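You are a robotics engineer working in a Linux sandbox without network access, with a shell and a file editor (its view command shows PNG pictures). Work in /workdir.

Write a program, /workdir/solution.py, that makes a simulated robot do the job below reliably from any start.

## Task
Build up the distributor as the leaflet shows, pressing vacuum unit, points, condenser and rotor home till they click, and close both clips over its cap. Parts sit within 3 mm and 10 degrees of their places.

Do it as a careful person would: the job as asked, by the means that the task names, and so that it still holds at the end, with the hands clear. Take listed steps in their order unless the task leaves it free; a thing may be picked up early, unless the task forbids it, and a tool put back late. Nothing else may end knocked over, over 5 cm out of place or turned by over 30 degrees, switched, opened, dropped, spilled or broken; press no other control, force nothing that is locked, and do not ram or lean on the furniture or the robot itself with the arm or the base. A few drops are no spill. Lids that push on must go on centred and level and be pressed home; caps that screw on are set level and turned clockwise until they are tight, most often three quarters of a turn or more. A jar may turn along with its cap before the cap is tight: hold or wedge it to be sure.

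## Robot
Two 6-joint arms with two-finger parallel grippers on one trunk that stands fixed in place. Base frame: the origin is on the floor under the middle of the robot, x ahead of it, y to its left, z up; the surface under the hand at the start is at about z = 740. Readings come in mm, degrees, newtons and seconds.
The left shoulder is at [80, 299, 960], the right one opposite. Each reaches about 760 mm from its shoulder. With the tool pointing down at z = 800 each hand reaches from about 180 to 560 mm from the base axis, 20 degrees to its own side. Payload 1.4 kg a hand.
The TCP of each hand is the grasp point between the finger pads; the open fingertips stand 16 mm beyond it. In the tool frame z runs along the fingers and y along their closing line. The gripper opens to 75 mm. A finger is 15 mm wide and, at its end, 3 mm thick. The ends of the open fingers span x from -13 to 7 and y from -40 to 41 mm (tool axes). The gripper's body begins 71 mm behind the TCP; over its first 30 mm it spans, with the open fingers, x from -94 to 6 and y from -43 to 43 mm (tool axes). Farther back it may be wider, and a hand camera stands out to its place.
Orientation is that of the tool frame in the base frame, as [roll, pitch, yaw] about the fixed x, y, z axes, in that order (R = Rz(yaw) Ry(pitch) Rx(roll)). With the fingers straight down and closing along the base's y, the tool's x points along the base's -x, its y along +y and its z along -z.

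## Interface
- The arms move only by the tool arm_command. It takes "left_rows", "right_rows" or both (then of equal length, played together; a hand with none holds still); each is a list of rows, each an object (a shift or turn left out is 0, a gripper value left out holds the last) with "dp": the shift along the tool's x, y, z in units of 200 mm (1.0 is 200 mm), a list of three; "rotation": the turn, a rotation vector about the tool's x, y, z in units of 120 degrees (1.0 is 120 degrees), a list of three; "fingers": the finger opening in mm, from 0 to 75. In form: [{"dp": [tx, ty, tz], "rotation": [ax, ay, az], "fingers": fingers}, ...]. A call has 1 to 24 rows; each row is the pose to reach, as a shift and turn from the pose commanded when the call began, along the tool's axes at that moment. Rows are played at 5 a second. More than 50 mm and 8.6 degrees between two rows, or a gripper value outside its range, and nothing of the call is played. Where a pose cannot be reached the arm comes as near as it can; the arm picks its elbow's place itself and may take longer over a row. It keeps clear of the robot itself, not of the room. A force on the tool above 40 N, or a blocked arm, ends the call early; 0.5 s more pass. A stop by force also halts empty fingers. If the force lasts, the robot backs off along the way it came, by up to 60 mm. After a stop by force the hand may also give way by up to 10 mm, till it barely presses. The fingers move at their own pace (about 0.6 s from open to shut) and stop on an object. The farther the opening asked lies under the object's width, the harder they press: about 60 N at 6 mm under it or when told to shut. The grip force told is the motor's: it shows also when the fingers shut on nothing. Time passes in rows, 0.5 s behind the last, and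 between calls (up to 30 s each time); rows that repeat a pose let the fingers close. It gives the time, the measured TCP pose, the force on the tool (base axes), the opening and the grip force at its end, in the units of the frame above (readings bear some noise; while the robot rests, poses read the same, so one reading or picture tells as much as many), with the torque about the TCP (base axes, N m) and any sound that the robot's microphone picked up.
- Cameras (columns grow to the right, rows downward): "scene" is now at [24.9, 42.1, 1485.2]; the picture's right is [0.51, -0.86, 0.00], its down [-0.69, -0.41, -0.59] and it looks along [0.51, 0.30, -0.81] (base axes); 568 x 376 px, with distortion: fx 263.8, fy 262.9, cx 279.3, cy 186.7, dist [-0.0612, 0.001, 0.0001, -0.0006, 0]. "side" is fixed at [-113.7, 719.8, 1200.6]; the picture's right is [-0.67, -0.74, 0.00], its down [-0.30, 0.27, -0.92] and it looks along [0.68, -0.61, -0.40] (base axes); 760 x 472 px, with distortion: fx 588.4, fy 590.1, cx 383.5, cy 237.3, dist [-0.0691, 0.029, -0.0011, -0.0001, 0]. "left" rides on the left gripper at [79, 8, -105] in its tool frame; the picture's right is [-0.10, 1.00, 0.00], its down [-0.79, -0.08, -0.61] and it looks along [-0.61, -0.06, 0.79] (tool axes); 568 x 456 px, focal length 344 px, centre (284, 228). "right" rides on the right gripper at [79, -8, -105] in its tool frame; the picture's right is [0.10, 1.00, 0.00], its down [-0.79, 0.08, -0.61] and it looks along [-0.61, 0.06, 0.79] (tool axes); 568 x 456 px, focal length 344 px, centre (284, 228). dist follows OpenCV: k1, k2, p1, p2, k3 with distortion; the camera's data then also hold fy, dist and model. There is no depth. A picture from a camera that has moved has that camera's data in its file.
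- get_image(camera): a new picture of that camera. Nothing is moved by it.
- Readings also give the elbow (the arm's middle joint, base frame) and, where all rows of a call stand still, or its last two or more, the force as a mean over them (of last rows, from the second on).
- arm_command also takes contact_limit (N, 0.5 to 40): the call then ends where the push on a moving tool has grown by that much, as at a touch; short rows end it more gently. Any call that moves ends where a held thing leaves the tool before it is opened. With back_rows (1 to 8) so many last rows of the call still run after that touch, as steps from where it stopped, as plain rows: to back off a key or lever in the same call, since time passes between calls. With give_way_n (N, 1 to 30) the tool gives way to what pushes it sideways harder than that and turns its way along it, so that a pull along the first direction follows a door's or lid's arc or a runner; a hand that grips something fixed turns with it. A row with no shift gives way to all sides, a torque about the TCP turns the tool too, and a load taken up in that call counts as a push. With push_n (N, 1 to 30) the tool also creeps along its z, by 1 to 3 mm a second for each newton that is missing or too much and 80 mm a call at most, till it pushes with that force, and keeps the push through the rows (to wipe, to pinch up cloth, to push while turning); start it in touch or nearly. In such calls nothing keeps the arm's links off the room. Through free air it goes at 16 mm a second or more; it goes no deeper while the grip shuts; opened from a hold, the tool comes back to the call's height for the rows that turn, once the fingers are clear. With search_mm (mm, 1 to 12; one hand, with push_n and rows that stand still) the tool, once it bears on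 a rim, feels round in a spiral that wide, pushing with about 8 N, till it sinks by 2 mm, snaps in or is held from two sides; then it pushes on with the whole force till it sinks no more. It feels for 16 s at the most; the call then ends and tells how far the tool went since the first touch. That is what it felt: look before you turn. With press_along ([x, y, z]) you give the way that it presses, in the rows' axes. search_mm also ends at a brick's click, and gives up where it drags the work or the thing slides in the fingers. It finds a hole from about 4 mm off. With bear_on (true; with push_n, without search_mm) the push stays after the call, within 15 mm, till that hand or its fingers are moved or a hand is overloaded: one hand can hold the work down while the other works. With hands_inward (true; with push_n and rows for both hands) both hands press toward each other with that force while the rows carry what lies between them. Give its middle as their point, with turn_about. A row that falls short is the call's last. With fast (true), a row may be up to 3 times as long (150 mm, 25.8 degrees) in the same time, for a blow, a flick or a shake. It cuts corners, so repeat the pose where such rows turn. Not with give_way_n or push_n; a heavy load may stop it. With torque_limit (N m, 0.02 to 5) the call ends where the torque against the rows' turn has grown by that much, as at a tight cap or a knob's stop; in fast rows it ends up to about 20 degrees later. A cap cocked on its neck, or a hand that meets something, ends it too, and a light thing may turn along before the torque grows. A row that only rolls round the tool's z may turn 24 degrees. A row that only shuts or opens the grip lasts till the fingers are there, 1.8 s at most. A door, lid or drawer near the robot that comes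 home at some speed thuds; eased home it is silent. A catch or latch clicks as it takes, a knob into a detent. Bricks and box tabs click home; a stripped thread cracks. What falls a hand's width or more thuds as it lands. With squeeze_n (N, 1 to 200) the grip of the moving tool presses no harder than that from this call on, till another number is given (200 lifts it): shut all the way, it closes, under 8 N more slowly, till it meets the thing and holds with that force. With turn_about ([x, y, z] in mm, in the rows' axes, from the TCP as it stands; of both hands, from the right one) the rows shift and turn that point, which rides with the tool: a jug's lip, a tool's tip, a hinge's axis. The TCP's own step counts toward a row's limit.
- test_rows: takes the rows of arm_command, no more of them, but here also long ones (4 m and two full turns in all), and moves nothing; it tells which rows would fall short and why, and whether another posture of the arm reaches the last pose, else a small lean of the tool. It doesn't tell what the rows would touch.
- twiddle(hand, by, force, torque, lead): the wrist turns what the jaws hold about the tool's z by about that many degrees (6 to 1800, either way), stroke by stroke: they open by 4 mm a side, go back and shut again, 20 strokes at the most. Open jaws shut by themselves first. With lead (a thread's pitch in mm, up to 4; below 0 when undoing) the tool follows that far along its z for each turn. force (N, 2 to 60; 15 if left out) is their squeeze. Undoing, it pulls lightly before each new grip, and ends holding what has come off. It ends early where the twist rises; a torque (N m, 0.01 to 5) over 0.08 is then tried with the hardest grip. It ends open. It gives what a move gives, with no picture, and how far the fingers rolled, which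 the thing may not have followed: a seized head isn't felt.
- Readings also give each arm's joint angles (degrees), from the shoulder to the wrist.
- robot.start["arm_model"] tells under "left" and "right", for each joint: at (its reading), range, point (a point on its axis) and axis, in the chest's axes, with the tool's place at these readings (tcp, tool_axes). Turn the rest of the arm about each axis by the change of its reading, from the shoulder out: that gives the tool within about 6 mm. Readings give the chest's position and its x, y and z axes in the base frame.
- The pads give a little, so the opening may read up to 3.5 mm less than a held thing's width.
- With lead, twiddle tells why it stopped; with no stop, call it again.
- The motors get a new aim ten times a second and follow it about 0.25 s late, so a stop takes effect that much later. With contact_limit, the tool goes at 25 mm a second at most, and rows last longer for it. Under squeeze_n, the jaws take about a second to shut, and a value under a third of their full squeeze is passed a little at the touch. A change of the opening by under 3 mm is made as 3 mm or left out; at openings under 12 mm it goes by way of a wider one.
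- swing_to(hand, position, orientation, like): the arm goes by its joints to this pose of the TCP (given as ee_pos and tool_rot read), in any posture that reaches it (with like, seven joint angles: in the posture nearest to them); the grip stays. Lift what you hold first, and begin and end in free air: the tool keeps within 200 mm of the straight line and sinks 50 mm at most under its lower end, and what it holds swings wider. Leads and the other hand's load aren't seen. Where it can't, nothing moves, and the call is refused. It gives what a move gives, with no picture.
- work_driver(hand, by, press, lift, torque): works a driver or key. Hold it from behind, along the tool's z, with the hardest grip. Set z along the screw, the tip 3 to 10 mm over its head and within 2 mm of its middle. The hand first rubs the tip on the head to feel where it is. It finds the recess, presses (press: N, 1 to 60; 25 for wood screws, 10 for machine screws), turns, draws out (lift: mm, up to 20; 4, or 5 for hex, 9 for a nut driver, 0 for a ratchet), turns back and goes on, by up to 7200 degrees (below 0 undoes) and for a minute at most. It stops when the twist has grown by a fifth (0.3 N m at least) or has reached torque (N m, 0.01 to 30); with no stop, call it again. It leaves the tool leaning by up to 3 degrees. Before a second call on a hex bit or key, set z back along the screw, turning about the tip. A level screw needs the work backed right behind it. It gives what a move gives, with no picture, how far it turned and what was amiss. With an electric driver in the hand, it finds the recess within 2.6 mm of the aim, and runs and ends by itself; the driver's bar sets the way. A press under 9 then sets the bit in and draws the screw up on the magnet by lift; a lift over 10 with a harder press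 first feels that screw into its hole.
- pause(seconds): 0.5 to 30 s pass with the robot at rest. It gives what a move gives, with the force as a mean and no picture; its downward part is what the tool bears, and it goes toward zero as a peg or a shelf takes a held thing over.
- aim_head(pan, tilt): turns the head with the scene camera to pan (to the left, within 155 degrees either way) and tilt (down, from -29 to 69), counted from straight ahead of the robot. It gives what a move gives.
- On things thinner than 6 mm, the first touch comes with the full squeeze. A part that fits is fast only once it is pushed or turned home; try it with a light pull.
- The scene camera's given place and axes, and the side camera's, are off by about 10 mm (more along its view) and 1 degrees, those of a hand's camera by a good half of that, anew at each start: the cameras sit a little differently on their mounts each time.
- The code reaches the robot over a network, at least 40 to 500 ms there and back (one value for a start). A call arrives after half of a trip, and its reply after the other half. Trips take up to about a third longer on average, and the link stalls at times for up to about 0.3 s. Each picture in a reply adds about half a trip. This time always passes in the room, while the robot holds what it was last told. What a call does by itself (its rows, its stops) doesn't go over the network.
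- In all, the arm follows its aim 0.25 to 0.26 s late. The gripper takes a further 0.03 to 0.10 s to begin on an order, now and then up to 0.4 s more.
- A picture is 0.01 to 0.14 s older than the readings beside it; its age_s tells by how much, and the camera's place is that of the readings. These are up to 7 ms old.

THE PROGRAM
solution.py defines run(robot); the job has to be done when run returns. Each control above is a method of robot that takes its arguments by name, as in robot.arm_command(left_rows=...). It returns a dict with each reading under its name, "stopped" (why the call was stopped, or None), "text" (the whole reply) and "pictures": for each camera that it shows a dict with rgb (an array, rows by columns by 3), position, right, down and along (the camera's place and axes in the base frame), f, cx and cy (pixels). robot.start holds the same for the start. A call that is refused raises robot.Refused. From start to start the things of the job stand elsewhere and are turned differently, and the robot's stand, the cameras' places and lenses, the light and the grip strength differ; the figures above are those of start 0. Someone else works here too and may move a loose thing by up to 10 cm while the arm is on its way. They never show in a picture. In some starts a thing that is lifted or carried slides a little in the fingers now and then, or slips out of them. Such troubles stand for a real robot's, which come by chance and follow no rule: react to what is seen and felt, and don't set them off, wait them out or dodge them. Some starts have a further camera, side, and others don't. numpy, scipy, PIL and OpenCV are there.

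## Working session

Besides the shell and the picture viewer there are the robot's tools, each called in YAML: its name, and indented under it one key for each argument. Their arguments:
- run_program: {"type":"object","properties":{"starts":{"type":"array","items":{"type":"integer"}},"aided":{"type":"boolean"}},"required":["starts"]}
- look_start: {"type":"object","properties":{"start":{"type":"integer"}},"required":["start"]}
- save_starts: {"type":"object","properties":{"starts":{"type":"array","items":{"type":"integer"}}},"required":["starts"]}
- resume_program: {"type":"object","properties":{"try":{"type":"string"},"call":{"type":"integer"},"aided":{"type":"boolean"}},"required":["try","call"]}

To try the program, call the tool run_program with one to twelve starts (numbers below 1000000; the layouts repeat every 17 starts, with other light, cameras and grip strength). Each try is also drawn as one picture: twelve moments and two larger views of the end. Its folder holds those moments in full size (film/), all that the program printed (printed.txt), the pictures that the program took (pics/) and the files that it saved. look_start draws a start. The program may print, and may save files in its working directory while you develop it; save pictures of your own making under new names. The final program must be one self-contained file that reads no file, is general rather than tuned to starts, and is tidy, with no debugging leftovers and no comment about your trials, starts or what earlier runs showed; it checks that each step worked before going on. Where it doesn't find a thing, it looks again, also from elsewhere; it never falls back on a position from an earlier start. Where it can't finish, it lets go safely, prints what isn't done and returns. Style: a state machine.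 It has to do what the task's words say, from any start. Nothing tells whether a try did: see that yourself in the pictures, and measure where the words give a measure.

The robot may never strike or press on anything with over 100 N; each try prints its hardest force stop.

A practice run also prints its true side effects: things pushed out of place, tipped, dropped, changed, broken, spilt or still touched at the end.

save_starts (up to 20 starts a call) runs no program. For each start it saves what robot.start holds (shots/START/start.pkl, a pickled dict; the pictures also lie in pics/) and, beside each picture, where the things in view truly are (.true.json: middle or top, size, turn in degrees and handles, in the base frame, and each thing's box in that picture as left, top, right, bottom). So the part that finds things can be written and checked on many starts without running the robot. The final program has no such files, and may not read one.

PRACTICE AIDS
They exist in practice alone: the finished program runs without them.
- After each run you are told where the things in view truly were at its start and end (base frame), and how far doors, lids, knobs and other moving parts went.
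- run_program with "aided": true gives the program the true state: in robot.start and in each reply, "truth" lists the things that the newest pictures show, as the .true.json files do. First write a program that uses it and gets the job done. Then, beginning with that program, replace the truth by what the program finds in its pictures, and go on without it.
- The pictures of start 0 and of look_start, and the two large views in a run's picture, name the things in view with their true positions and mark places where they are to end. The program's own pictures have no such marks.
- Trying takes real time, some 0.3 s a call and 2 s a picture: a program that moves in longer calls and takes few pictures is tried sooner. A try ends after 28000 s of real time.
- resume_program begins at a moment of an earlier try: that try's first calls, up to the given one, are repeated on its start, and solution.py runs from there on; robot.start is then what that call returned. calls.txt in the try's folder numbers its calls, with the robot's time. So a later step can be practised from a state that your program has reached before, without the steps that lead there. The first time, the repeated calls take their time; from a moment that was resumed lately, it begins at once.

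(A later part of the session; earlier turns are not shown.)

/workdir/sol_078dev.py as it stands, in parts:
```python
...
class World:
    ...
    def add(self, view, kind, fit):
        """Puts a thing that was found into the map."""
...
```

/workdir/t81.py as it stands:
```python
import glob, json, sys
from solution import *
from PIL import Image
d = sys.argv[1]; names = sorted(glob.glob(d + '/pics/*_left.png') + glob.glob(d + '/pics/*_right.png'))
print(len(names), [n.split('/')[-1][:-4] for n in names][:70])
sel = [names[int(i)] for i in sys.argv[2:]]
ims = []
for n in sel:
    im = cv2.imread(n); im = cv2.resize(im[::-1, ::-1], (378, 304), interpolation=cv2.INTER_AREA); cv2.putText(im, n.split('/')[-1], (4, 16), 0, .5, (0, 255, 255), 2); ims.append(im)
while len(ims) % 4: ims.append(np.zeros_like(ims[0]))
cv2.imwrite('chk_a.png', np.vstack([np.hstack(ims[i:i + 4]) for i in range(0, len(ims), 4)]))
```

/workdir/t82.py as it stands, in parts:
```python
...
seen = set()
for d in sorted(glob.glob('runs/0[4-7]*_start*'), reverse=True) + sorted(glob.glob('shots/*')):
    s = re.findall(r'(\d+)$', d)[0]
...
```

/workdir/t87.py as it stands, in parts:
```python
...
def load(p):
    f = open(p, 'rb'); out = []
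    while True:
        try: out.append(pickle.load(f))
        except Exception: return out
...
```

View /workdir/chk_a.png

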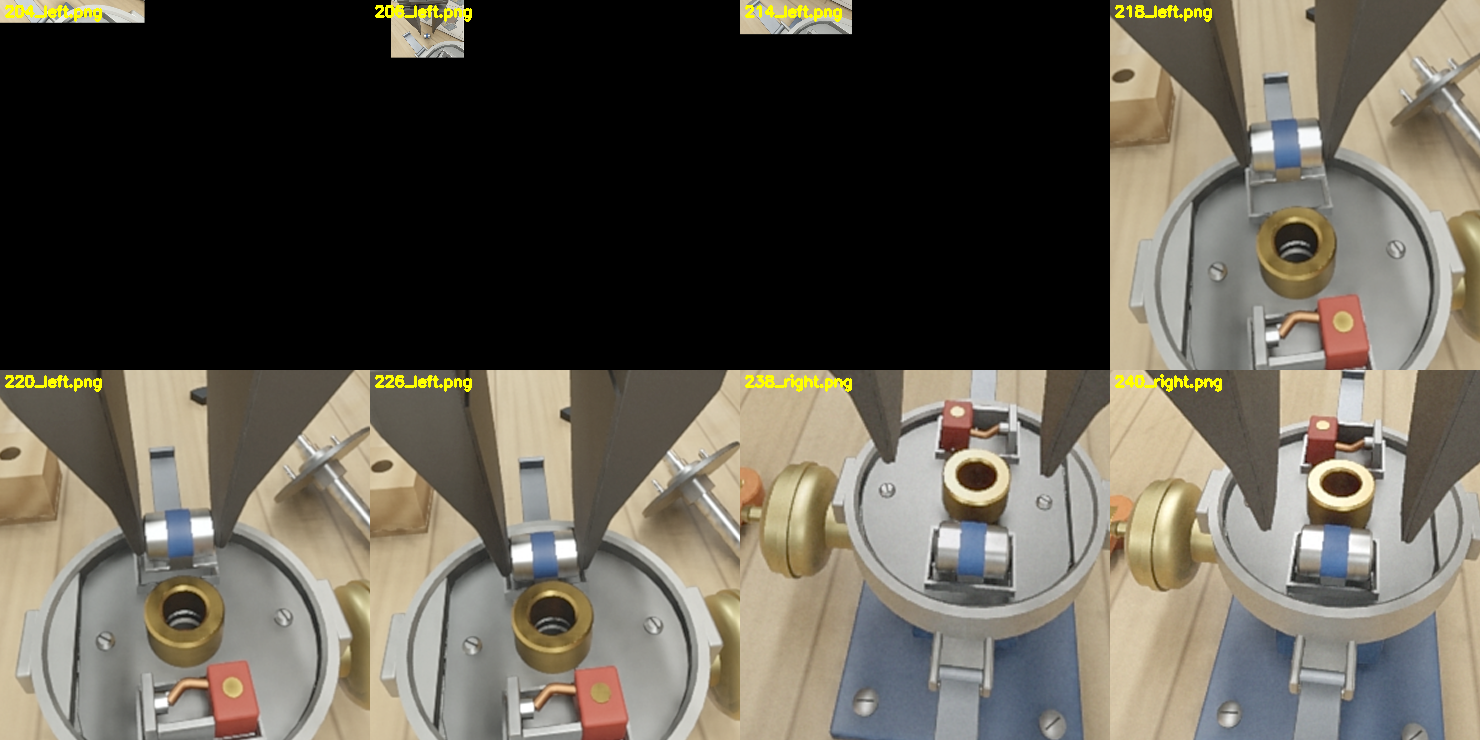

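```bash
cd /workdir; sed -e "s#for d in sorted(glob.glob('runs/0\[4-7\]\*_start\*'), reverse=True) + sorted(glob.glob('shots/\*')):#for d in sorted(glob.glob('runs/082_start*')):#" -e "s/^for r in sorted(rows.*/for r in rows: print(r[0], r[1], np.round(r[2:], 2), end='; ')/" t82.py > t82b.py; python3 t82b.py | tail -1; python3 t81.py runs/082_start316 2 3 4 5 6 7 8 9 10 11 12 13 14 15 16 17 | cut -c1-300
```

```text
307 left [  1.13   0.76 150.  ]; 307 right [  1.04   0.8  166.  ]; 308 left [  1.12   0.79 159.  ]; 308 right [  1.14   0.77 156.  ]; 309 left [  1.11   0.81 175.  ]; 309 right [  1.1    0.79 163.  ]; 310 left [  1.12   0.77 163.  ]; 310 right [  1.12   0.78 165.  ]; 311 left [  1.13   0.8  171.  ]; 311 right [  1.09   0.8  142.  ]; 312 left [  1.16   0.74 140.  ]; 312 right [  1.11   0.77 139.  ]; 313 left [  1.05   0.82 134.  ]; 313 right [  1.13   0.79 148.  ]; 314 left [  1.12   0.77 142.  ]; 314 right [  1.33   0.73 156.  ]; 315 left [  1.19   0.74 126.  ]; 315 right [  1.12   0.8  126.  ]; 316 left [  1.13   0.91 165.  ]; 316 right [  1.11   0.81 155.  ]; 317 left [  1.14   0.78 172.  ]; 317 right [  1.14   0.78 143.  ]; 318 left [  1.13   0.77 125.  ]; 318 right [  1.19   0.75 130.  ]; 192 ['000_left', '000_right', '006_left', '008_left', '013_right', '018_left', '023_right', '028_left', '031_left', '034_left', '039_right', '042_right', '047_left', '052_right', '055_right', '060_left', '066_right', '069_right', '075_left', '077_left', '082_right', '087_left', '092_right', '097_lef
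```

View /workdir/chk_a.png

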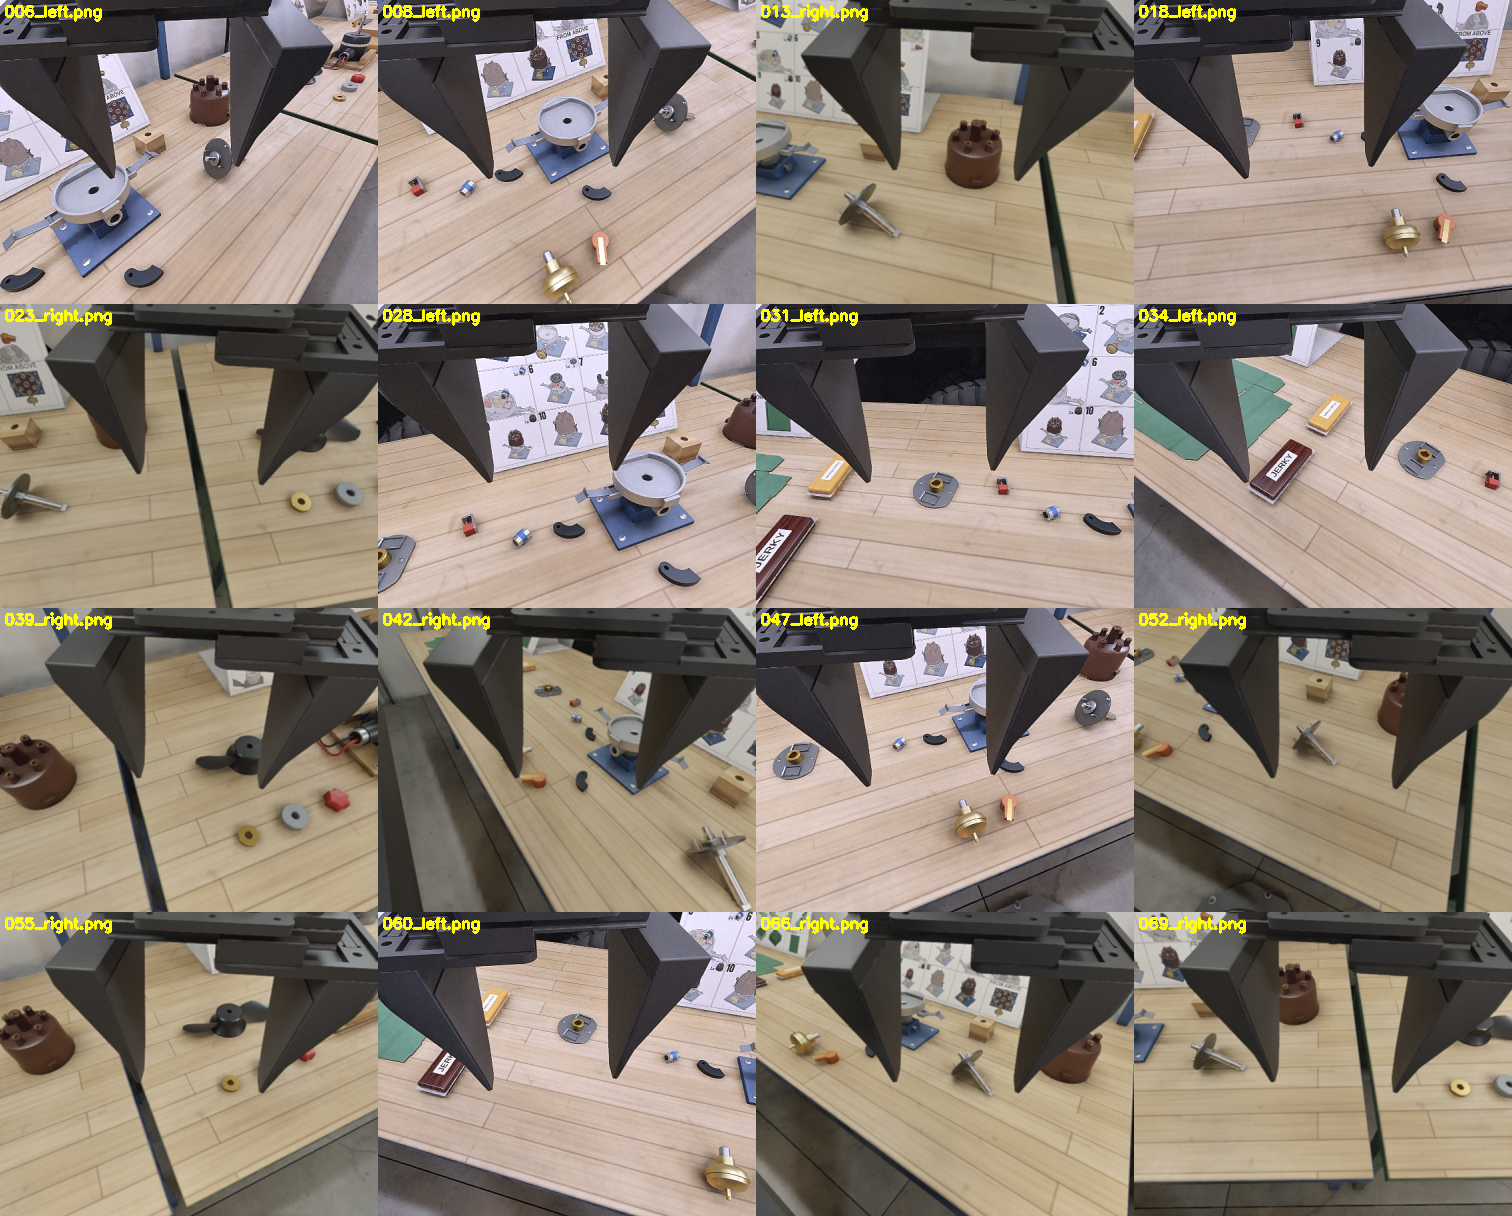

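```bash
cd /workdir; cat > t89.py <<'P'
import glob, re, numpy as np, cv2, pickle, os
if not os.path.exists('wb.pkl'):
    seen, data = set(), {}
    for d in sorted(glob.glob('runs/0[5-8]*_start*'), reverse=True):
        s = int(re.findall(r'(\d+)$', d)[0])
        for cam in ('left', 'right'):
            fs = sorted(glob.glob(f'{d}/pics/*_{cam}.png'))[1:]
            if len(fs) < 8 or (s, cam) in seen or (s < 236 and s not in (17, 208, 210, 220, 120, 134)): continue
            seen.add((s, cam)); data[s, cam] = [cv2.GaussianBlur(cv2.imread(f).astype(np.float32), (0, 0), .6)[::4, ::4, ::-1].astype(np.float16) for f in fs[::max(1, len(fs) // 12)]]
    pickle.dump(data, open('wb.pkl', 'wb'))
data = pickle.load(open('wb.pkl', 'rb')); print(len(data), sum(map(len, data.values())))
tint = lambda p: np.log(p[..., ::2] / p[..., 1:2])
REF = {}
for k, ims in data.items():
    px = np.vstack([im.reshape(-1, 3) for im in ims]).astype(np.float32) + 1; t = tint(px); ok = (t[:, 0] - t[:, 1] > .17) & (px[:, 1] > 95) & (t[:, 0] < .45)
    H, a, b = np.histogram2d(t[ok, 0], t[ok, 1], bins=[np.arange(-.2, .5, .01), np.arange(-.9, .1, .01)]); i, j = np.unravel_index(cv2.GaussianBlur(H, (0, 0), 2).argmax(), H.shape); REF[k] = np.array([a[i], b[j]]) + .005
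for name, reg in dict(low=np.s_[-12:, 40:-40], low2=np.s_[-20:, 30:-30], low3=np.s_[-6:, 40:-40]).items():
    D = np.array([REF[k] - tint(im[reg].astype(np.float32).reshape(-1, 3).mean(axis=0) + 1) for k, ims in data.items() for im in ims]); print(name, np.percentile(D, [0, 1, 10, 50, 90, 99, 100], axis=0).T.round(2).tolist())
def old(im):
    px = im.reshape(-1, 3) + 1; r, b = px[:, 0] / px[:, 1], px[:, 2] / px[:, 1]
    return px[(r > .95) & (r < 1.45) & (b > .5) & (b < .88) & (r > 1.19 * b) & (px[:, 1] > 60)]
def make(c, w):
    def new(im):
        px = im.reshape(-1, 3) + 1; t = tint(px) - tint(im[-12:, 40:-40].reshape(-1, 3).mean(axis=0) + 1)
        return px[np.all(np.abs(t - c) < w, axis=1) & (px[:, 1] > 60)]
    return new
D = np.median([REF[k] - tint(im[-12:, 40:-40].astype(np.float32).reshape(-1, 3).mean(axis=0) + 1) for k, ims in data.items() for im in ims], axis=0); print(D)
for name, f in [('old', old)] + [(f'{c.round(2)} {w}', make(c, np.array(w))) for c in (D, D + [.03, -.05]) for w in ((.1, .14), (.13, .17), (.16, .2))]:
    E = {k: [np.abs(tint(np.median(np.vstack([f(im.astype(np.float32)), [180, 150, 105]]), axis=0)) - REF[k]).max() for im in ims] for k, ims in data.items()}
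    v = np.concatenate(list(E.values())); worst = sorted(E, key=lambda k: -np.mean(E[k]))[:3]
    print(name, np.percentile(v, [50, 90, 97, 99, 100]).round(3), int((v > .05).sum()), [(k, round(float(np.mean(E[k])), 3)) for k in worst])
P
time python3 t89.py
```

```text
97 1338
low [[-0.09, -0.05, 0.0, 0.07, 0.11, 0.13, 0.15], [-0.25, -0.24, -0.21, -0.16, -0.09, 0.01, 0.08]]
low2 [[-0.05, -0.01, 0.03, 0.07, 0.1, 0.12, 0.16], [-0.24, -0.22, -0.2, -0.16, -0.11, -0.05, 0.01]]
low3 [[-0.11, -0.07, -0.01, 0.07, 0.12, 0.14, 0.15], [-0.25, -0.24, -0.22, -0.17, -0.07, 0.01, 0.09]]
[ 0.06785899 -0.16434265]
old [0.009 0.027 0.051 0.099 0.281] 43 [((316, 'left'), 0.154), ((303, 'left'), 0.048), ((281, 'right'), 0.032)]
[ 0.07 -0.16] (0.1, 0.14) [0.009 0.029 0.057 0.138 0.234] 51 [((303, 'left'), 0.094), ((238, 'right'), 0.059), ((281, 'right'), 0.049)]
[ 0.07 -0.16] (0.13, 0.17) [0.01  0.029 0.051 0.095 0.209] 42 [((303, 'left'), 0.095), ((281, 'right'), 0.045), ((238, 'right'), 0.035)]
[ 0.07 -0.16] (0.16, 0.2) [0.011 0.035 0.055 0.105 0.204] 58 [((303, 'left'), 0.115), ((281, 'right'), 0.044), ((247, 'right'), 0.042)]
[ 0.1  -0.21] (0.1, 0.14) [0.01  0.043 0.102 0.176 0.35 ] 103 [((238, 'right'), 0.078), ((308, 'left'), 0.074), ((240, 'left'), 0.07)]
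[ 0.1  -0.21] (0.13, 0.17) [0.009 0.031 0.065 0.138 0.356] 65 [((303, 'left'), 0.078), ((238, 'right'), 0.063), ((281, 'right'), 0.049)]
[ 0.1  -0.21] (0.16, 0.2) [0.009 0.028 0.051 0.11  0.275] 44 [((303, 'left'), 0.091), ((281, 'right'), 0.045), ((238, 'right'), 0.035)]
real	0m26.378s
user	0m22.199s
sys	0m2.891s
```

```bash
cd /workdir && cmp solution.py sol_078.py && wc -l solution.py src/*.py && grep -n "def release" -A32 src/h_job.py && grep -n "def insert" -A75 src/h_job.py
```

```text
  2674 solution.py
   206 src/a_geom.py
   165 src/b_models.py
   338 src/c_fit.py
   288 src/d_arm.py
   391 src/e_world.py
   488 src/f_plan.py
   189 src/g_crew.py
   595 src/h_job.py
    86 src/kin0.py
   147 src/z_dev.py
  5567 total
407:    def release(self):
408-        """Takes the strain off the arm and lets go of the part in its seat."""
409-        arm = self.move.arm
410-        self.ease()
411-        arm.set_fingers(self.move.grasp.opening)
412-        self.leave(self.goal, doubt_about(self.goal, self.goal[:3, 3], ASKEW_SPREAD))
413-        self.rise(arm, 35)
414-        return self.check
415-
416-    def sits(self):
417-        return self.seat.holds(self.part, self.place_near(self.part.frame))
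418-
419-    def inspect(self):
420-        """Looks at the part that was let go, from elsewhere too, till it is seen to sit right."""
421-        view = self.look(self.move.arm)
422-        for distance in (160, 200, 240, None):
423-            if view:
424-                self.track_assembly(view)
425-                self.part = self.world.track_seated(view, self.part, self.goal)
426-            if distance is None or self.part in self.world.marks and self.sits():
427-                break
428-            view = self.look_at(self.part.middle, distance + 2 * self.part.kind.mesh.radius)
429-
430-    def check(self):
431-        """Makes sure that the part has clicked, or else that it is seen to sit in its place."""
432-        kind = self.part.kind
433-        if not (self.seat.clicks and self.clicked):
434-            self.inspect()
435-            if self.part not in self.world.marks:
436-                self.last_place = self.part.middle
437-                self.world.things.remove(self.part)
438-                return self.seek_aloft
439-            if self.seat.clicks or not self.sits():
356:    def insert(self):
357-        """Slides the part in, and tries again, more and more aside, while it stays on the rim."""
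358-        arm, seat = self.move.arm, self.seat
359-        for count, aside in enumerate(ASIDES):
360-            self.creep_up(aside)
361-            arm.glide(self.seat_pose(seat.inside - 2, aside), 0.9, free=False)
362-            self.wiggle(seat.inside - 2, 2 * (not seat.let_go), 10 if seat.turned_in else 3, aside)
363-            self.sight()
364-            if self.offset()[0] < np.interp(count, (1, 6), (seat.inside, seat.mouth - 1)):
365-                arm.glide(self.seat_pose(seat.let_go), 2, free=False)
366-                return self.press if seat.clicks else self.bed_in
367-            self.ease()
368-            arm.glide(self.seat_pose(seat.mouth + 8), 2.5)
369-        raise Setback(f"the {seat.kind.name} does not go in")
370-
371-    def bed_in(self):
372-        """Works a part that does not click down into its seat and sets its turn right."""
373-        arm = self.move.arm
374-        if not self.seat.let_go:
375-            self.wiggle(0, 4, 3)
376-            self.sight()
377-            if abs(step_between(self.goal, arm.tool @ arm.load.frame)[5]) > 2:
378-                with contextlib.suppress(Setback):
379-                    arm.glide(self.seat_pose(0), 1, free=False)
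380-        return self.release
381-
382-    @property
383-    def clicked(self):
384-        return self.link.clicks > self.clicks
385-
386-    def press_till_click(self, arm, tool, way, point, play):
387-        """Presses in short strokes, harder and harder and rocking a little, while the hand stays in its place."""
388-        while self.presses and not self.clicked:
389-            force, *rock = self.presses.pop(0)
390-            with contextlib.suppress(Setback):
391-                level, push = arm.reach(tool), force * way
392-                rocked = arm.reach(pose(rotmat(tool[:3, :2] @ rock), point) @ shift(*-point) @ tool)
393-                arm.bear([(level, push), (rocked, push), (level, 3 * way)], point)
394-            if arm.miss(tool) > play:
395-                break
396-        return self.clicked
397-
398-    def press(self):
399-        """Presses the part home, and lines it up again where a blocked arm has backed off with it."""
400-        self.wiggle(0, 4, 3)
401-        if self.press_till_click(self.move.arm, self.seat_pose(0), self.way, self.goal[:3, 3], 9):
402-            return self.release
403-        if not self.presses:
404-            raise Setback(f"the {self.part.kind.name} does not click")
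405-        return self.line_up
406-
407-    def release(self):
408-        """Takes the strain off the arm and lets go of the part in its seat."""
409-        arm = self.move.arm
410-        self.ease()
411-        arm.set_fingers(self.move.grasp.opening)
412-        self.leave(self.goal, doubt_about(self.goal, self.goal[:3, 3], ASKEW_SPREAD))
413-        self.rise(arm, 35)
414-        return self.check
415-
416-    def sits(self):
417-        return self.seat.holds(self.part, self.place_near(self.part.frame))
418-
419-    def inspect(self):
420-        """Looks at the part that was let go, from elsewhere too, till it is seen to sit right."""
421-        view = self.look(self.move.arm)
422-        for distance in (160, 200, 240, None):
423-            if view:
424-                self.track_assembly(view)
425-                self.part = self.world.track_seated(view, self.part, self.goal)
426-            if distance is None or self.part in self.world.marks and self.sits():
427-                break
428-            view = self.look_at(self.part.middle, distance + 2 * self.part.kind.mesh.radius)
429-
430-    def check(self):
431-        """Makes sure that the part has clicked, or else that it is seen to sit in its place."""
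```

```bash
cd /workdir && grep -n "def colours" -B3 -A32 src/c_fit.py && cat t89.py
```

```text
66-        self.shades = np.clip(np.rint((self.colours() - SHADE_LOW) / SHADE_STEP), 0, np.array(SHADE_COUNT) - 1)
67-        self.shades = np.ravel_multi_index(self.shades.astype(int).transpose(2, 0, 1), SHADE_COUNT).astype(np.int32)
68-
69:    def colours(self):
70-        some = self.rgb[::4, ::4].reshape(-1, 3) + 1
71-        red, blue = some[:, 0] / some[:, 1], some[:, 2] / some[:, 1]
72-        warm = (red > 0.95) & (red < 1.45) & (blue > 0.5) & (blue < 0.88) & (red > 1.19 * blue)
73-        wood = some[warm & (some[:, 1] > 60)]
74-        usual = np.array([180, 150, 105])
75-        logs = np.log(self.rgb * (usual / np.median(np.vstack([wood, usual]), axis=0)) + 8) - np.log(usual + 8)
76-        return logs @ np.array([[1, 0, 1 / 3], [-1, -1, 1 / 3], [0, 1, 1 / 3]])
77-
78-    def evidence(self, pixels, materials):
79-        """How much the colours at the pixels speak for the materials."""
80-        x, y = np.moveaxis(np.clip(np.rint(pixels), 0, self.size - 1).astype(int), -1, 0)
81-        return EVIDENCE[self.shades[y, x], materials]
82-
83-    def project(self, points):
84-        """Pixels of points in the camera's axes."""
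85-        return points[..., :2] / np.maximum(points[..., 2:], 1.0) * self.focal + self.centre
86-
87-    def rays(self, pixels):
88-        flat = (np.asarray(pixels, float) - self.centre) / self.focal
89-        return np.concatenate([flat, np.ones_like(flat[..., :1])], axis=-1)
90-
91-    def holds(self, pixels, border=3):
92-        return np.all((pixels >= border) & (pixels <= self.size - 1 - border), axis=-1)
93-
94-    def edge_strength(self, pixels, normals):
95-        """How clearly an edge runs through the pixels (n x m x 2) across the normals (n x 2)."""
96-        dx, dy = sample(self.dx, pixels), sample(self.dy, pixels)
97-        nx, ny = normals[:, 0, None, None], normals[:, 1, None, None]
98-        across = np.sqrt(np.mean((dx * nx + dy * ny) ** 2, axis=2))
99-        along = np.sqrt(np.mean((dx * ny - dy * nx) ** 2, axis=2))
100-        level = sample(self.rgb, pixels).mean(axis=2)
101-        return np.maximum(across - along, 0) / (0.035 * level + 2.5)
import glob, re, numpy as np, cv2, pickle, os
if not os.path.exists('wb.pkl'):
    seen, data = set(), {}
    for d in sorted(glob.glob('runs/0[5-8]*_start*'), reverse=True):
        s = int(re.findall(r'(\d+)$', d)[0])
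        for cam in ('left', 'right'):
            fs = sorted(glob.glob(f'{d}/pics/*_{cam}.png'))[1:]
            if len(fs) < 8 or (s, cam) in seen or (s < 236 and s not in (17, 208, 210, 220, 120, 134)): continue
            seen.add((s, cam)); data[s, cam] = [cv2.GaussianBlur(cv2.imread(f).astype(np.float32), (0, 0), .6)[::4, ::4, ::-1].astype(np.float16) for f in fs[::max(1, len(fs) // 12)]]
    pickle.dump(data, open('wb.pkl', 'wb'))
data = pickle.load(open('wb.pkl', 'rb')); print(len(data), sum(map(len, data.values())))
tint = lambda p: np.log(p[..., ::2] / p[..., 1:2])
REF = {}
for k, ims in data.items():
    px = np.vstack([im.reshape(-1, 3) for im in ims]).astype(np.float32) + 1; t = tint(px); ok = (t[:, 0] - t[:, 1] > .17) & (px[:, 1] > 95) & (t[:, 0] < .45)
    H, a, b = np.histogram2d(t[ok, 0], t[ok, 1], bins=[np.arange(-.2, .5, .01), np.arange(-.9, .1, .01)]); i, j = np.unravel_index(cv2.GaussianBlur(H, (0, 0), 2).argmax(), H.shape); REF[k] = np.array([a[i], b[j]]) + .005
for name, reg in dict(low=np.s_[-12:, 40:-40], low2=np.s_[-20:, 30:-30], low3=np.s_[-6:, 40:-40]).items():
    D = np.array([REF[k] - tint(im[reg].astype(np.float32).reshape(-1, 3).mean(axis=0) + 1) for k, ims in data.items() for im in ims]); print(name, np.percentile(D, [0, 1, 10, 50, 90, 99, 100], axis=0).T.round(2).tolist())
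def old(im):
    px = im.reshape(-1, 3) + 1; r, b = px[:, 0] / px[:, 1], px[:, 2] / px[:, 1]
    return px[(r > .95) & (r < 1.45) & (b > .5) & (b < .88) & (r > 1.19 * b) & (px[:, 1] > 60)]
def make(c, w):
    def new(im):
        px = im.reshape(-1, 3) + 1; t = tint(px) - tint(im[-12:, 40:-40].reshape(-1, 3).mean(axis=0) + 1)
        return px[np.all(np.abs(t - c) < w, axis=1) & (px[:, 1] > 60)]
    return new
D = np.median([REF[k] - tint(im[-12:, 40:-40].astype(np.float32).reshape(-1, 3).mean(axis=0) + 1) for k, ims in data.items() for im in ims], axis=0); print(D)
for name, f in [('old', old)] + [(f'{c.round(2)} {w}', make(c, np.array(w))) for c in (D, D + [.03, -.05]) for w in ((.1, .14), (.13, .17), (.16, .2))]:
    E = {k: [np.abs(tint(np.median(np.vstack([f(im.astype(np.float32)), [180, 150, 105]]), axis=0)) - REF[k]).max() for im in ims] for k, ims in data.items()}
    v = np.concatenate(list(E.values())); worst = sorted(E, key=lambda k: -np.mean(E[k]))[:3]
    print(name, np.percentile(v, [50, 90, 97, 99, 100]).round(3), int((v > .05).sum()), [(k, round(float(np.mean(E[k])), 3)) for k in worst])
```

```bash
cd /workdir && sed -n 1,355p src/h_job.py
```

```text
# ----------------------------------------------------------------------------------------------
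# The job as a state machine: each state does one step, checks it and returns the next state
# ----------------------------------------------------------------------------------------------

PATIENCE = 32
PRESSES = [(8, 0, 0), (14, 0, 0), (19, 0, 0), (24, 0, 0), (24, 0, 3), (24, 0, -3), (29, 0, 0), (29, 2, 0), (29, -2, 0),
           (34, 0, 0), (34, 0, 4), (34, 0, -4)]
GRIP_SPREAD = np.array([0.9, 0.7, 0.9, 1.0, 0.7, 1.5])
FINGER_FACES = np.array([[1, 0, 0], [0, cos(12), sin(12)], [0, -cos(12), sin(12)], [-cos(42), 0, sin(42)]])
CLIP_ARC = [(62, 100), (42, 108)] + [(35 + angle / 18, angle) for angle in range(98, 0, -8)]
ASIDES = [0.8 * math.sqrt(max(k - 1, 0)) * np.array([cos(137 * k), sin(137 * k)]) for k in range(14)]


class Job(Crew):
    def __init__(self, robot):
        super().__init__(robot)
        self.step, self.seated, self.open_clips = 0, [], [1, -1]
        self.part = self.move = self.way_out = self.last_place = self.oriented = None
        self.tries, self.clicks, self.presses, self.shunned, self.unhemmed = 0, 0, [], [], []

    # ---- what is where

    @property
    def seat(self):
        return SEATS[self.step]

    @property
    def loose(self):
        return [thing for thing in self.world.things if thing.kind in GRASPS and thing not in self.seated]

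    def others(self, *parts):
        return [thing for thing in self.world.things if thing not in parts]

    def base_frame(self, seat):
        """Where a seat's base is, or will be."""
        placed = [thing.frame for thing in [self.housing] + self.seated if thing.kind is seat.base]
        return placed[0] if placed else self.housing.frame @ [s for s in SEATS if s.kind is seat.base][-1].frames[0]

    def track_assembly(self, view):
        for thing in [self.housing] + [thing for thing in self.seated if thing.kind in (PLATE, SHAFT)]:
            self.world.track(view, thing)

    def free_spots(self, part):
        """Some places on the bare bench where a part could be laid down."""
        radius = part.kind.mesh.radius
        places = carry(self.housing.frame, [(x, y, 0) for x in range(-170, 60, 25) for y in range(-380, 381, 25)
                                            if math.hypot(x, y) > 140 + radius])
        places = np.array([place for place in places if place[0] > 270
                           and points_gap(self.others(part), place[None] + 15 * UP, 200) > radius + 35])
        handy = [(360, 0), (400, 150), (400, -150), (400, 300), (400, -300), part.middle[:2]]
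        return np.unique([places[np.linalg.norm(places[:, :2] - near, axis=1).argmin()] for near in handy], axis=0)

    # ---- planning

    def planner(self, part, others):
        seat = next(seat for seat in SEATS[self.step:] if seat.kind is part.kind)
        shunned = [(arm, tool) for kind, arm, tool in self.shunned if kind is part.kind]
        least_room = np.interp(self.tries, (4, 10, 16), (2, 0.2, -0.9))
        return Planner(self.arms, others, part, seat, self.base_frame(seat), shunned, least_room)

    def best_move(self, parts, leave_out=()):
        """The best move that brings one of these parts to its seat or nearer to it."""
        moves = []
        for part in parts:
            planner = self.planner(part, self.others(part, *leave_out))
            moves.append(planner.plan(self.free_spots(part)))
        return min(filter(None, moves), key=lambda move: move.cost + 4 * (not move.final), default=None)

    def rescue(self):
        """The move that takes a later part from where the assembly would come to hem it in."""
        for part in self.loose:
            turn = next(index for index, seat in enumerate(SEATS) if seat.kind is part.kind)
            if turn > self.step and part not in self.unhemmed:
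                ahead = SEATS[self.step:turn]
                then = [thing for thing in self.others(part) if thing.kind not in [seat.kind for seat in ahead]]
                then += [Thing(seat.kind, self.base_frame(seat) @ seat.frames[0]) for seat in ahead]
                later = min(self.planner(part, then).picks().values(), default=math.inf)
                if later < 3.5:
                    self.unhemmed.append(part)
                    continue
                planner = self.planner(part, self.others(part))
                picks = planner.picks()
                if not picks and not self.unblock([part]):
                    return planner.shove()
                if min(picks.values(), default=math.inf) < later - 1.5:
                    return planner.relay(picks, self.free_spots(part))
        return None

    def unblock(self, parts):
        """The move of a loose part that is in the way of these."""
        def nearness(thing):
            return min(norm(thing.middle - other.middle) for other in parts + [self.housing]) - thing.kind.mesh.radius

        near = sorted((thing for thing in self.loose if thing not in parts), key=nearness)
        count = next((count for count in range(1, len(near) + 1) if self.best_move(parts, near[:count])), 0)
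        for blocker in reversed(near[:count]):
            planner = self.planner(blocker, self.others(blocker))
            move = planner.relay(planner.picks(), self.free_spots(blocker))
            if move:
                return move
        return None

    # ---- states: finding and choosing

    def start(self):
        self.survey()
        return self.choose

    def choose(self):
        """Plans the next move."""
        self.tries, self.presses = self.tries + 1, list(PRESSES)
        if self.tries > PATIENCE:
            return self.give_up
        if self.step == len(SEATS):
            return self.close_clip if self.open_clips else self.review
        if self.seat.kind in self.missing(LOOSE):
            return self.seek
        due = [part for part in self.loose if part.kind is self.seat.kind]
        due = [part for part in due if part.aloft] or due
        if self.seat.kind is CAP and due[0] is not self.oriented:
            return self.orient
        self.move = (self.rescue() or self.best_move(due) or self.unblock(due)
                     or self.planner(due[0], self.others(due[0])).shove())
        if self.move is None:
            self.last_place = due[0].middle
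            self.world.things.remove(due[0])
            raise Setback(f"no way was found to seat the {self.seat.kind.name}")
        self.part = self.move.part
        return self.approach

    def seek(self):
        """Searches the bench for the part that is due, first round where it was last."""
        kind, region = self.seat.kind, self.bench(240 + 12 * self.tries)
        near = 0 if self.last_place is None else np.linalg.norm((GRID - self.last_place)[..., :2], axis=2)
        for view in self.sweep(region * (1 + 30 * np.exp(-(near / 110) ** 2)), 14):
            self.study(view, [kind], region, anyhow=True)
            if kind not in self.missing(LOOSE):
                return self.choose
        return self.seek_aloft

    def seek_aloft(self):
        """Searches the housing, and what is built on it, for the part that is due."""
        kind = self.seat.kind
        for distance in (200, 250) * 3:
            view = self.look_at(carry(self.housing.frame, (0, 0, 70)), distance + kind.mesh.radius)
            if view:
                self.world.track(view, self.housing)
                fit = best_of(self.world.perched(view, kind))
                if fit:
                    self.world.add(view, kind, fit)
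                    return self.choose
        self.tries += 6
        raise Setback(f"the {kind.name} was not found")

    def orient(self):
        """Looks at the cap from the side, as only its lugs tell how it is turned."""
        cap = self.world.find(CAP)[0]
        for distance in (260, 300, 260, 340):
            view = self.look_at(cap.middle, distance)
            if view:
                self.last_place, cap = cap.middle, self.world.find_again(view, cap)
                if cap is None:
                    raise Setback("the cap is no longer where it was")
                self.oriented = self.world.orient(view, cap)
                if self.oriented:
                    return self.choose
        self.oriented = cap
        return self.choose

    # ---- states: taking a part

    def grasp_pose(self, height):
        return withdrawn(self.part.frame @ self.move.grasp.tool, height)

    def approach(self):
        """Hovers over the part and makes sure that it still lies as planned."""
        arm, old = self.move.arm, self.part
        self.travel(arm, raised(arm, self.grasp_pose(DRAW_BACK), HOVER - DRAW_BACK), self.move.grasp.opening)
        view, planned = self.look(arm), carry(old.frame, old.kind.mesh.points)
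        if norm(old.middle - self.housing.middle) < 170:
            self.track_assembly(view)
        self.last_place, self.part = old.middle, self.world.find_again(view, old)
        if self.part is None:
            raise Setback(f"the {old.kind.name} is no longer where it was")
        moved = np.linalg.norm(carry(self.part.frame, old.kind.mesh.points) - planned, axis=1).max()
        if moved > 7 or min(joint_room(arm.joints_for(self.grasp_pose(height))) for height in (0, 18)) < 1:
            return self.choose
        return self.shove if self.move.shoved else self.grip

    def shove(self):
        """Shoves a part that the fingers cannot get round to a better place, and looks how far it went."""
        arm, part, goal = self.move.arm, self.part, self.move.goal
        self.way_out = self.grasp_pose(25)
        arm.glide(self.grasp_pose(12), 4)
        arm.settle(self.grasp_pose(0), 1.5)
        arm.glide(goal @ self.move.grasp.tool, 2, free=False)
        self.world.things.remove(part)
        self.leave(goal, resting_doubt(part.kind, goal, 10, 20))
        self.rise(arm, 30)
        if not self.world.find_again(self.look(arm), self.part):
            self.world.things.append(self.part)
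        return self.choose

    def grip(self):
        """Goes down round the part, closes the fingers and lifts it, unless it is in its seat already."""
        arm, part = self.move.arm, self.part
        self.way_out = self.grasp_pose(25)
        arm.glide(self.grasp_pose(18), 4)
        view = self.look(arm)
        if not (self.world.track(view, part) or self.world.hides(view, part)):
            raise Setback(f"the {part.kind.name} is not between the fingers")
        arm.glide(self.grasp_pose(5), 2.5)
        arm.settle(self.grasp_pose(0), 0.9)
        if arm.miss(self.grasp_pose(0)) > 6:
            raise Setback(f"the fingers do not get round the {part.kind.name}")
        lying = inv(arm.tool) @ part.frame
        self.close_on(lying, self.world.doubt(view, part))
        self.world.things.remove(part)
        if not (self.move.final and self.docked):
            sunk = part.kind is SHAFT and part.frame[2, 2] > 0.95
            arm.glide(shift(0, 0, 48 if sunk else 12) @ arm.tool, 2.5, free=False)
            self.rise(arm, 30)
        self.way_out = None
        turned = [arm.load.frame @ pose(rz(turn)) for turn in (-15, 15) if part.kind in TURN_IN_GRIP]
        if not self.world.track_load(self.look(arm), lying, *turned):
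            raise Setback(f"the {part.kind.name} is not seen in the fingers")
        return self.convey

    def close_on(self, lying, doubt):
        """Shuts the fingers on the part, which lies at this frame in the tool's axes and is squared by them."""
        arm, grasp, kind = self.move.arm, self.move.grasp, self.part.kind
        arm.set_fingers(0)
        if not grasp.width - 3.5 < arm.opening < grasp.width + (2.8 if grasp.firm else 4):
            raise Setback(f"the fingers did not close on the {kind.name} as they should")
        middle, across = carry(lying, grasp.middle), lying[:3, :3] @ grasp.square.tool[:3, 1]
        squaring = rotmat(unit(np.cross(across, (0, 1, 0))) * angle_between(across, (0, 1, 0)))
        held = pose(squaring, middle * [1, 0, 1]) @ shift(*-middle) @ lying
        arm.load = Thing(kind, held, doubt + doubt_about(held, middle * [1, 0, 1], GRIP_SPREAD))
        if kind in TURN_IN_GRIP:
            arm.load.doubt += doubt_about(np.eye(4), grasp.middle, [0, 0, 0, 0, 0, 6])

    def sight(self):
        """Measures the load, unless its seat hides too much of it, and what it is to go into."""
        view = self.look(self.move.arm)
        if not (self.world.track_load(view) or self.docked):
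            raise Setback(f"the {self.part.kind.name} is not seen in the fingers")
        self.track_assembly(view)

    def convey(self):
        """Plans again with the grasp as it turned out."""
        arm, planned = self.move.arm, self.move
        slid = norm(carry(arm.load.frame - inv(planned.grasp.tool), planned.grasp.middle))
        grasp = Grasp(inv(arm.load.frame), planned.grasp.middle, planned.grasp.width, planned.grasp.play,
                      firm=planned.grasp.firm and slid < 7)
        if planned.final and self.docked:
            planned.grasp = grasp
            return self.line_up
        planner, held = self.planner(self.part, self.world.things), {(arm, grasp): 0}
        move = planner.seatings(held, least_room=-0.8).get((arm, grasp)) if planned.final else None
        spots, steeper = self.free_spots(self.part), unit(np.cross(self.part.frame[2, :3], grasp.tool[:3, 2]))
        relays = (planner.relay(held, spots, rotmat(steeper * angle)) for angle in (0, 8, 16))
        self.move = move or next(filter(None, relays), Move(0, self.part, arm, grasp, self.part.frame))
        return self.line_up if self.move.final else self.set_down

    def set_down(self):
        """Lays the part on the bench."""
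        arm, kind, goal = self.move.arm, self.part.kind, self.move.goal
        self.travel(arm, raised(arm, goal @ inv(arm.load.frame), 25))
        self.world.track_load(self.look(arm))
        arm.glide(shift(0, 0, 4) @ goal @ inv(arm.load.frame), 3)
        arm.glide(shift(0, 0, -1) @ goal @ inv(arm.load.frame), free=False)
        arm.set_fingers(self.move.grasp.opening)
        self.leave(kind.lying_near(goal), resting_doubt(kind, goal, 6, 10))
        return self.choose

    def leave(self, frame, doubt):
        """Notes where the part was left and draws the fingers back from it."""
        arm = self.move.arm
        self.part, arm.load, self.way_out = Thing(self.part.kind, frame, doubt), None, None
        self.world.things.append(self.part)
        arm.glide(shift(0, 0, 18) @ arm.tool if self.move.final else withdrawn(arm.tool, 22), 3, free=False)

    # ---- states: seating a part

    @property
    def way(self):
        return self.base_frame(self.seat)[:3, :3] @ self.seat.way

    def place_near(self, frame):
        """Of the places that the seat allows, the one nearest to a frame."""
        return min((self.base_frame(self.seat) @ place for place in self.seat.frames),
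                   key=lambda place: norm(step_between(place, frame)))

    @property
    def goal(self):
        return self.place_near(self.move.goal)

    def across(self, amounts):
        """A vector at right angles to the way in."""
        first = unit(np.cross(self.way, (0, 1, 0) if self.seat.way[2] else UP))
        return amounts[0] * first + amounts[1] * np.cross(self.way, first)

    def seat_pose(self, out, aside=(0, 0), twist=0):
        """The tool's pose with the part so far out of its seat, aside, and twisted about the way in."""
        part = self.goal @ pose(rotmat(self.seat.way * twist))
        return shift(*(self.across(aside) - self.way * out)) @ part @ inv(self.move.arm.load.frame)

    def offset(self, aside=(0, 0)):
        """How far the load is out of its seat, and how far off the line that leads there."""
        arm = self.move.arm
        miss = carry((arm.tool - self.seat_pose(0, aside)) @ arm.load.frame, self.seat.nose)
        return -miss @ self.way, norm(np.cross(miss, self.way))

    @property
    def docked(self):
        """Whether the load is in the mouth of its seat."""
        out, off = self.offset()
        return -4 < out < self.seat.mouth + 2.5 and off < 4

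    def line_up(self):
        """Brings the part before the mouth of its seat."""
        arm, seat, self.clicks = self.move.arm, self.seat, self.link.clicks
        if not self.docked:
            gap = next((gap for gap in (24, 20, 16)
                        if joint_room(arm.joints_for(self.seat_pose(seat.mouth + gap))) > 1), 12)
            self.travel(arm, arm.reach(self.seat_pose(seat.mouth + gap)))
            self.sight()
        self.way_out = self.seat_pose(seat.mouth + 12)
        arm.glide(self.seat_pose(seat.mouth + 8), 3)
        self.sight()
        return self.insert

    def ease(self):
        """Takes the strain off the arm where the load is."""
        arm = self.move.arm
        joints = arm.joints_for(self.seat_pose(self.offset()[0] + 0.5) @ inv(arm.tweak))
        arm.bear([(arm.joints if joint_room(joints) < 0 else joints, np.zeros(3))], self.goal[:3, 3])

    def wiggle(self, out, force, twist, aside=(0, 0)):
        """Presses the load lightly and twists it to and fro."""
        arm = self.move.arm
        path = [arm.joints_for(self.seat_pose(out, aside, twist * sin(angle)) @ inv(arm.tweak))
                for angle in range(0, 361, 24)]
        path = [joints for joints in path if joint_room(joints) >= 0] or [arm.joints]
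        arm.follow(path, arm.strain(force * self.way, self.goal[:3, 3]), free=False)

    def creep_up(self, aside):
        """Comes close to the mouth in short steps that correct the load's place across the way."""
        arm, mouth = self.move.arm, self.seat.mouth
        for gap in (4.5, 2.5, 2, 1.5, 1.5):
            arm.glide(self.seat_pose(mouth + gap, aside), 1)
            out, off = self.offset(aside)
            if gap < 3 and off < 0.5 or out < mouth + 0.5 and off < 1:
                break
```

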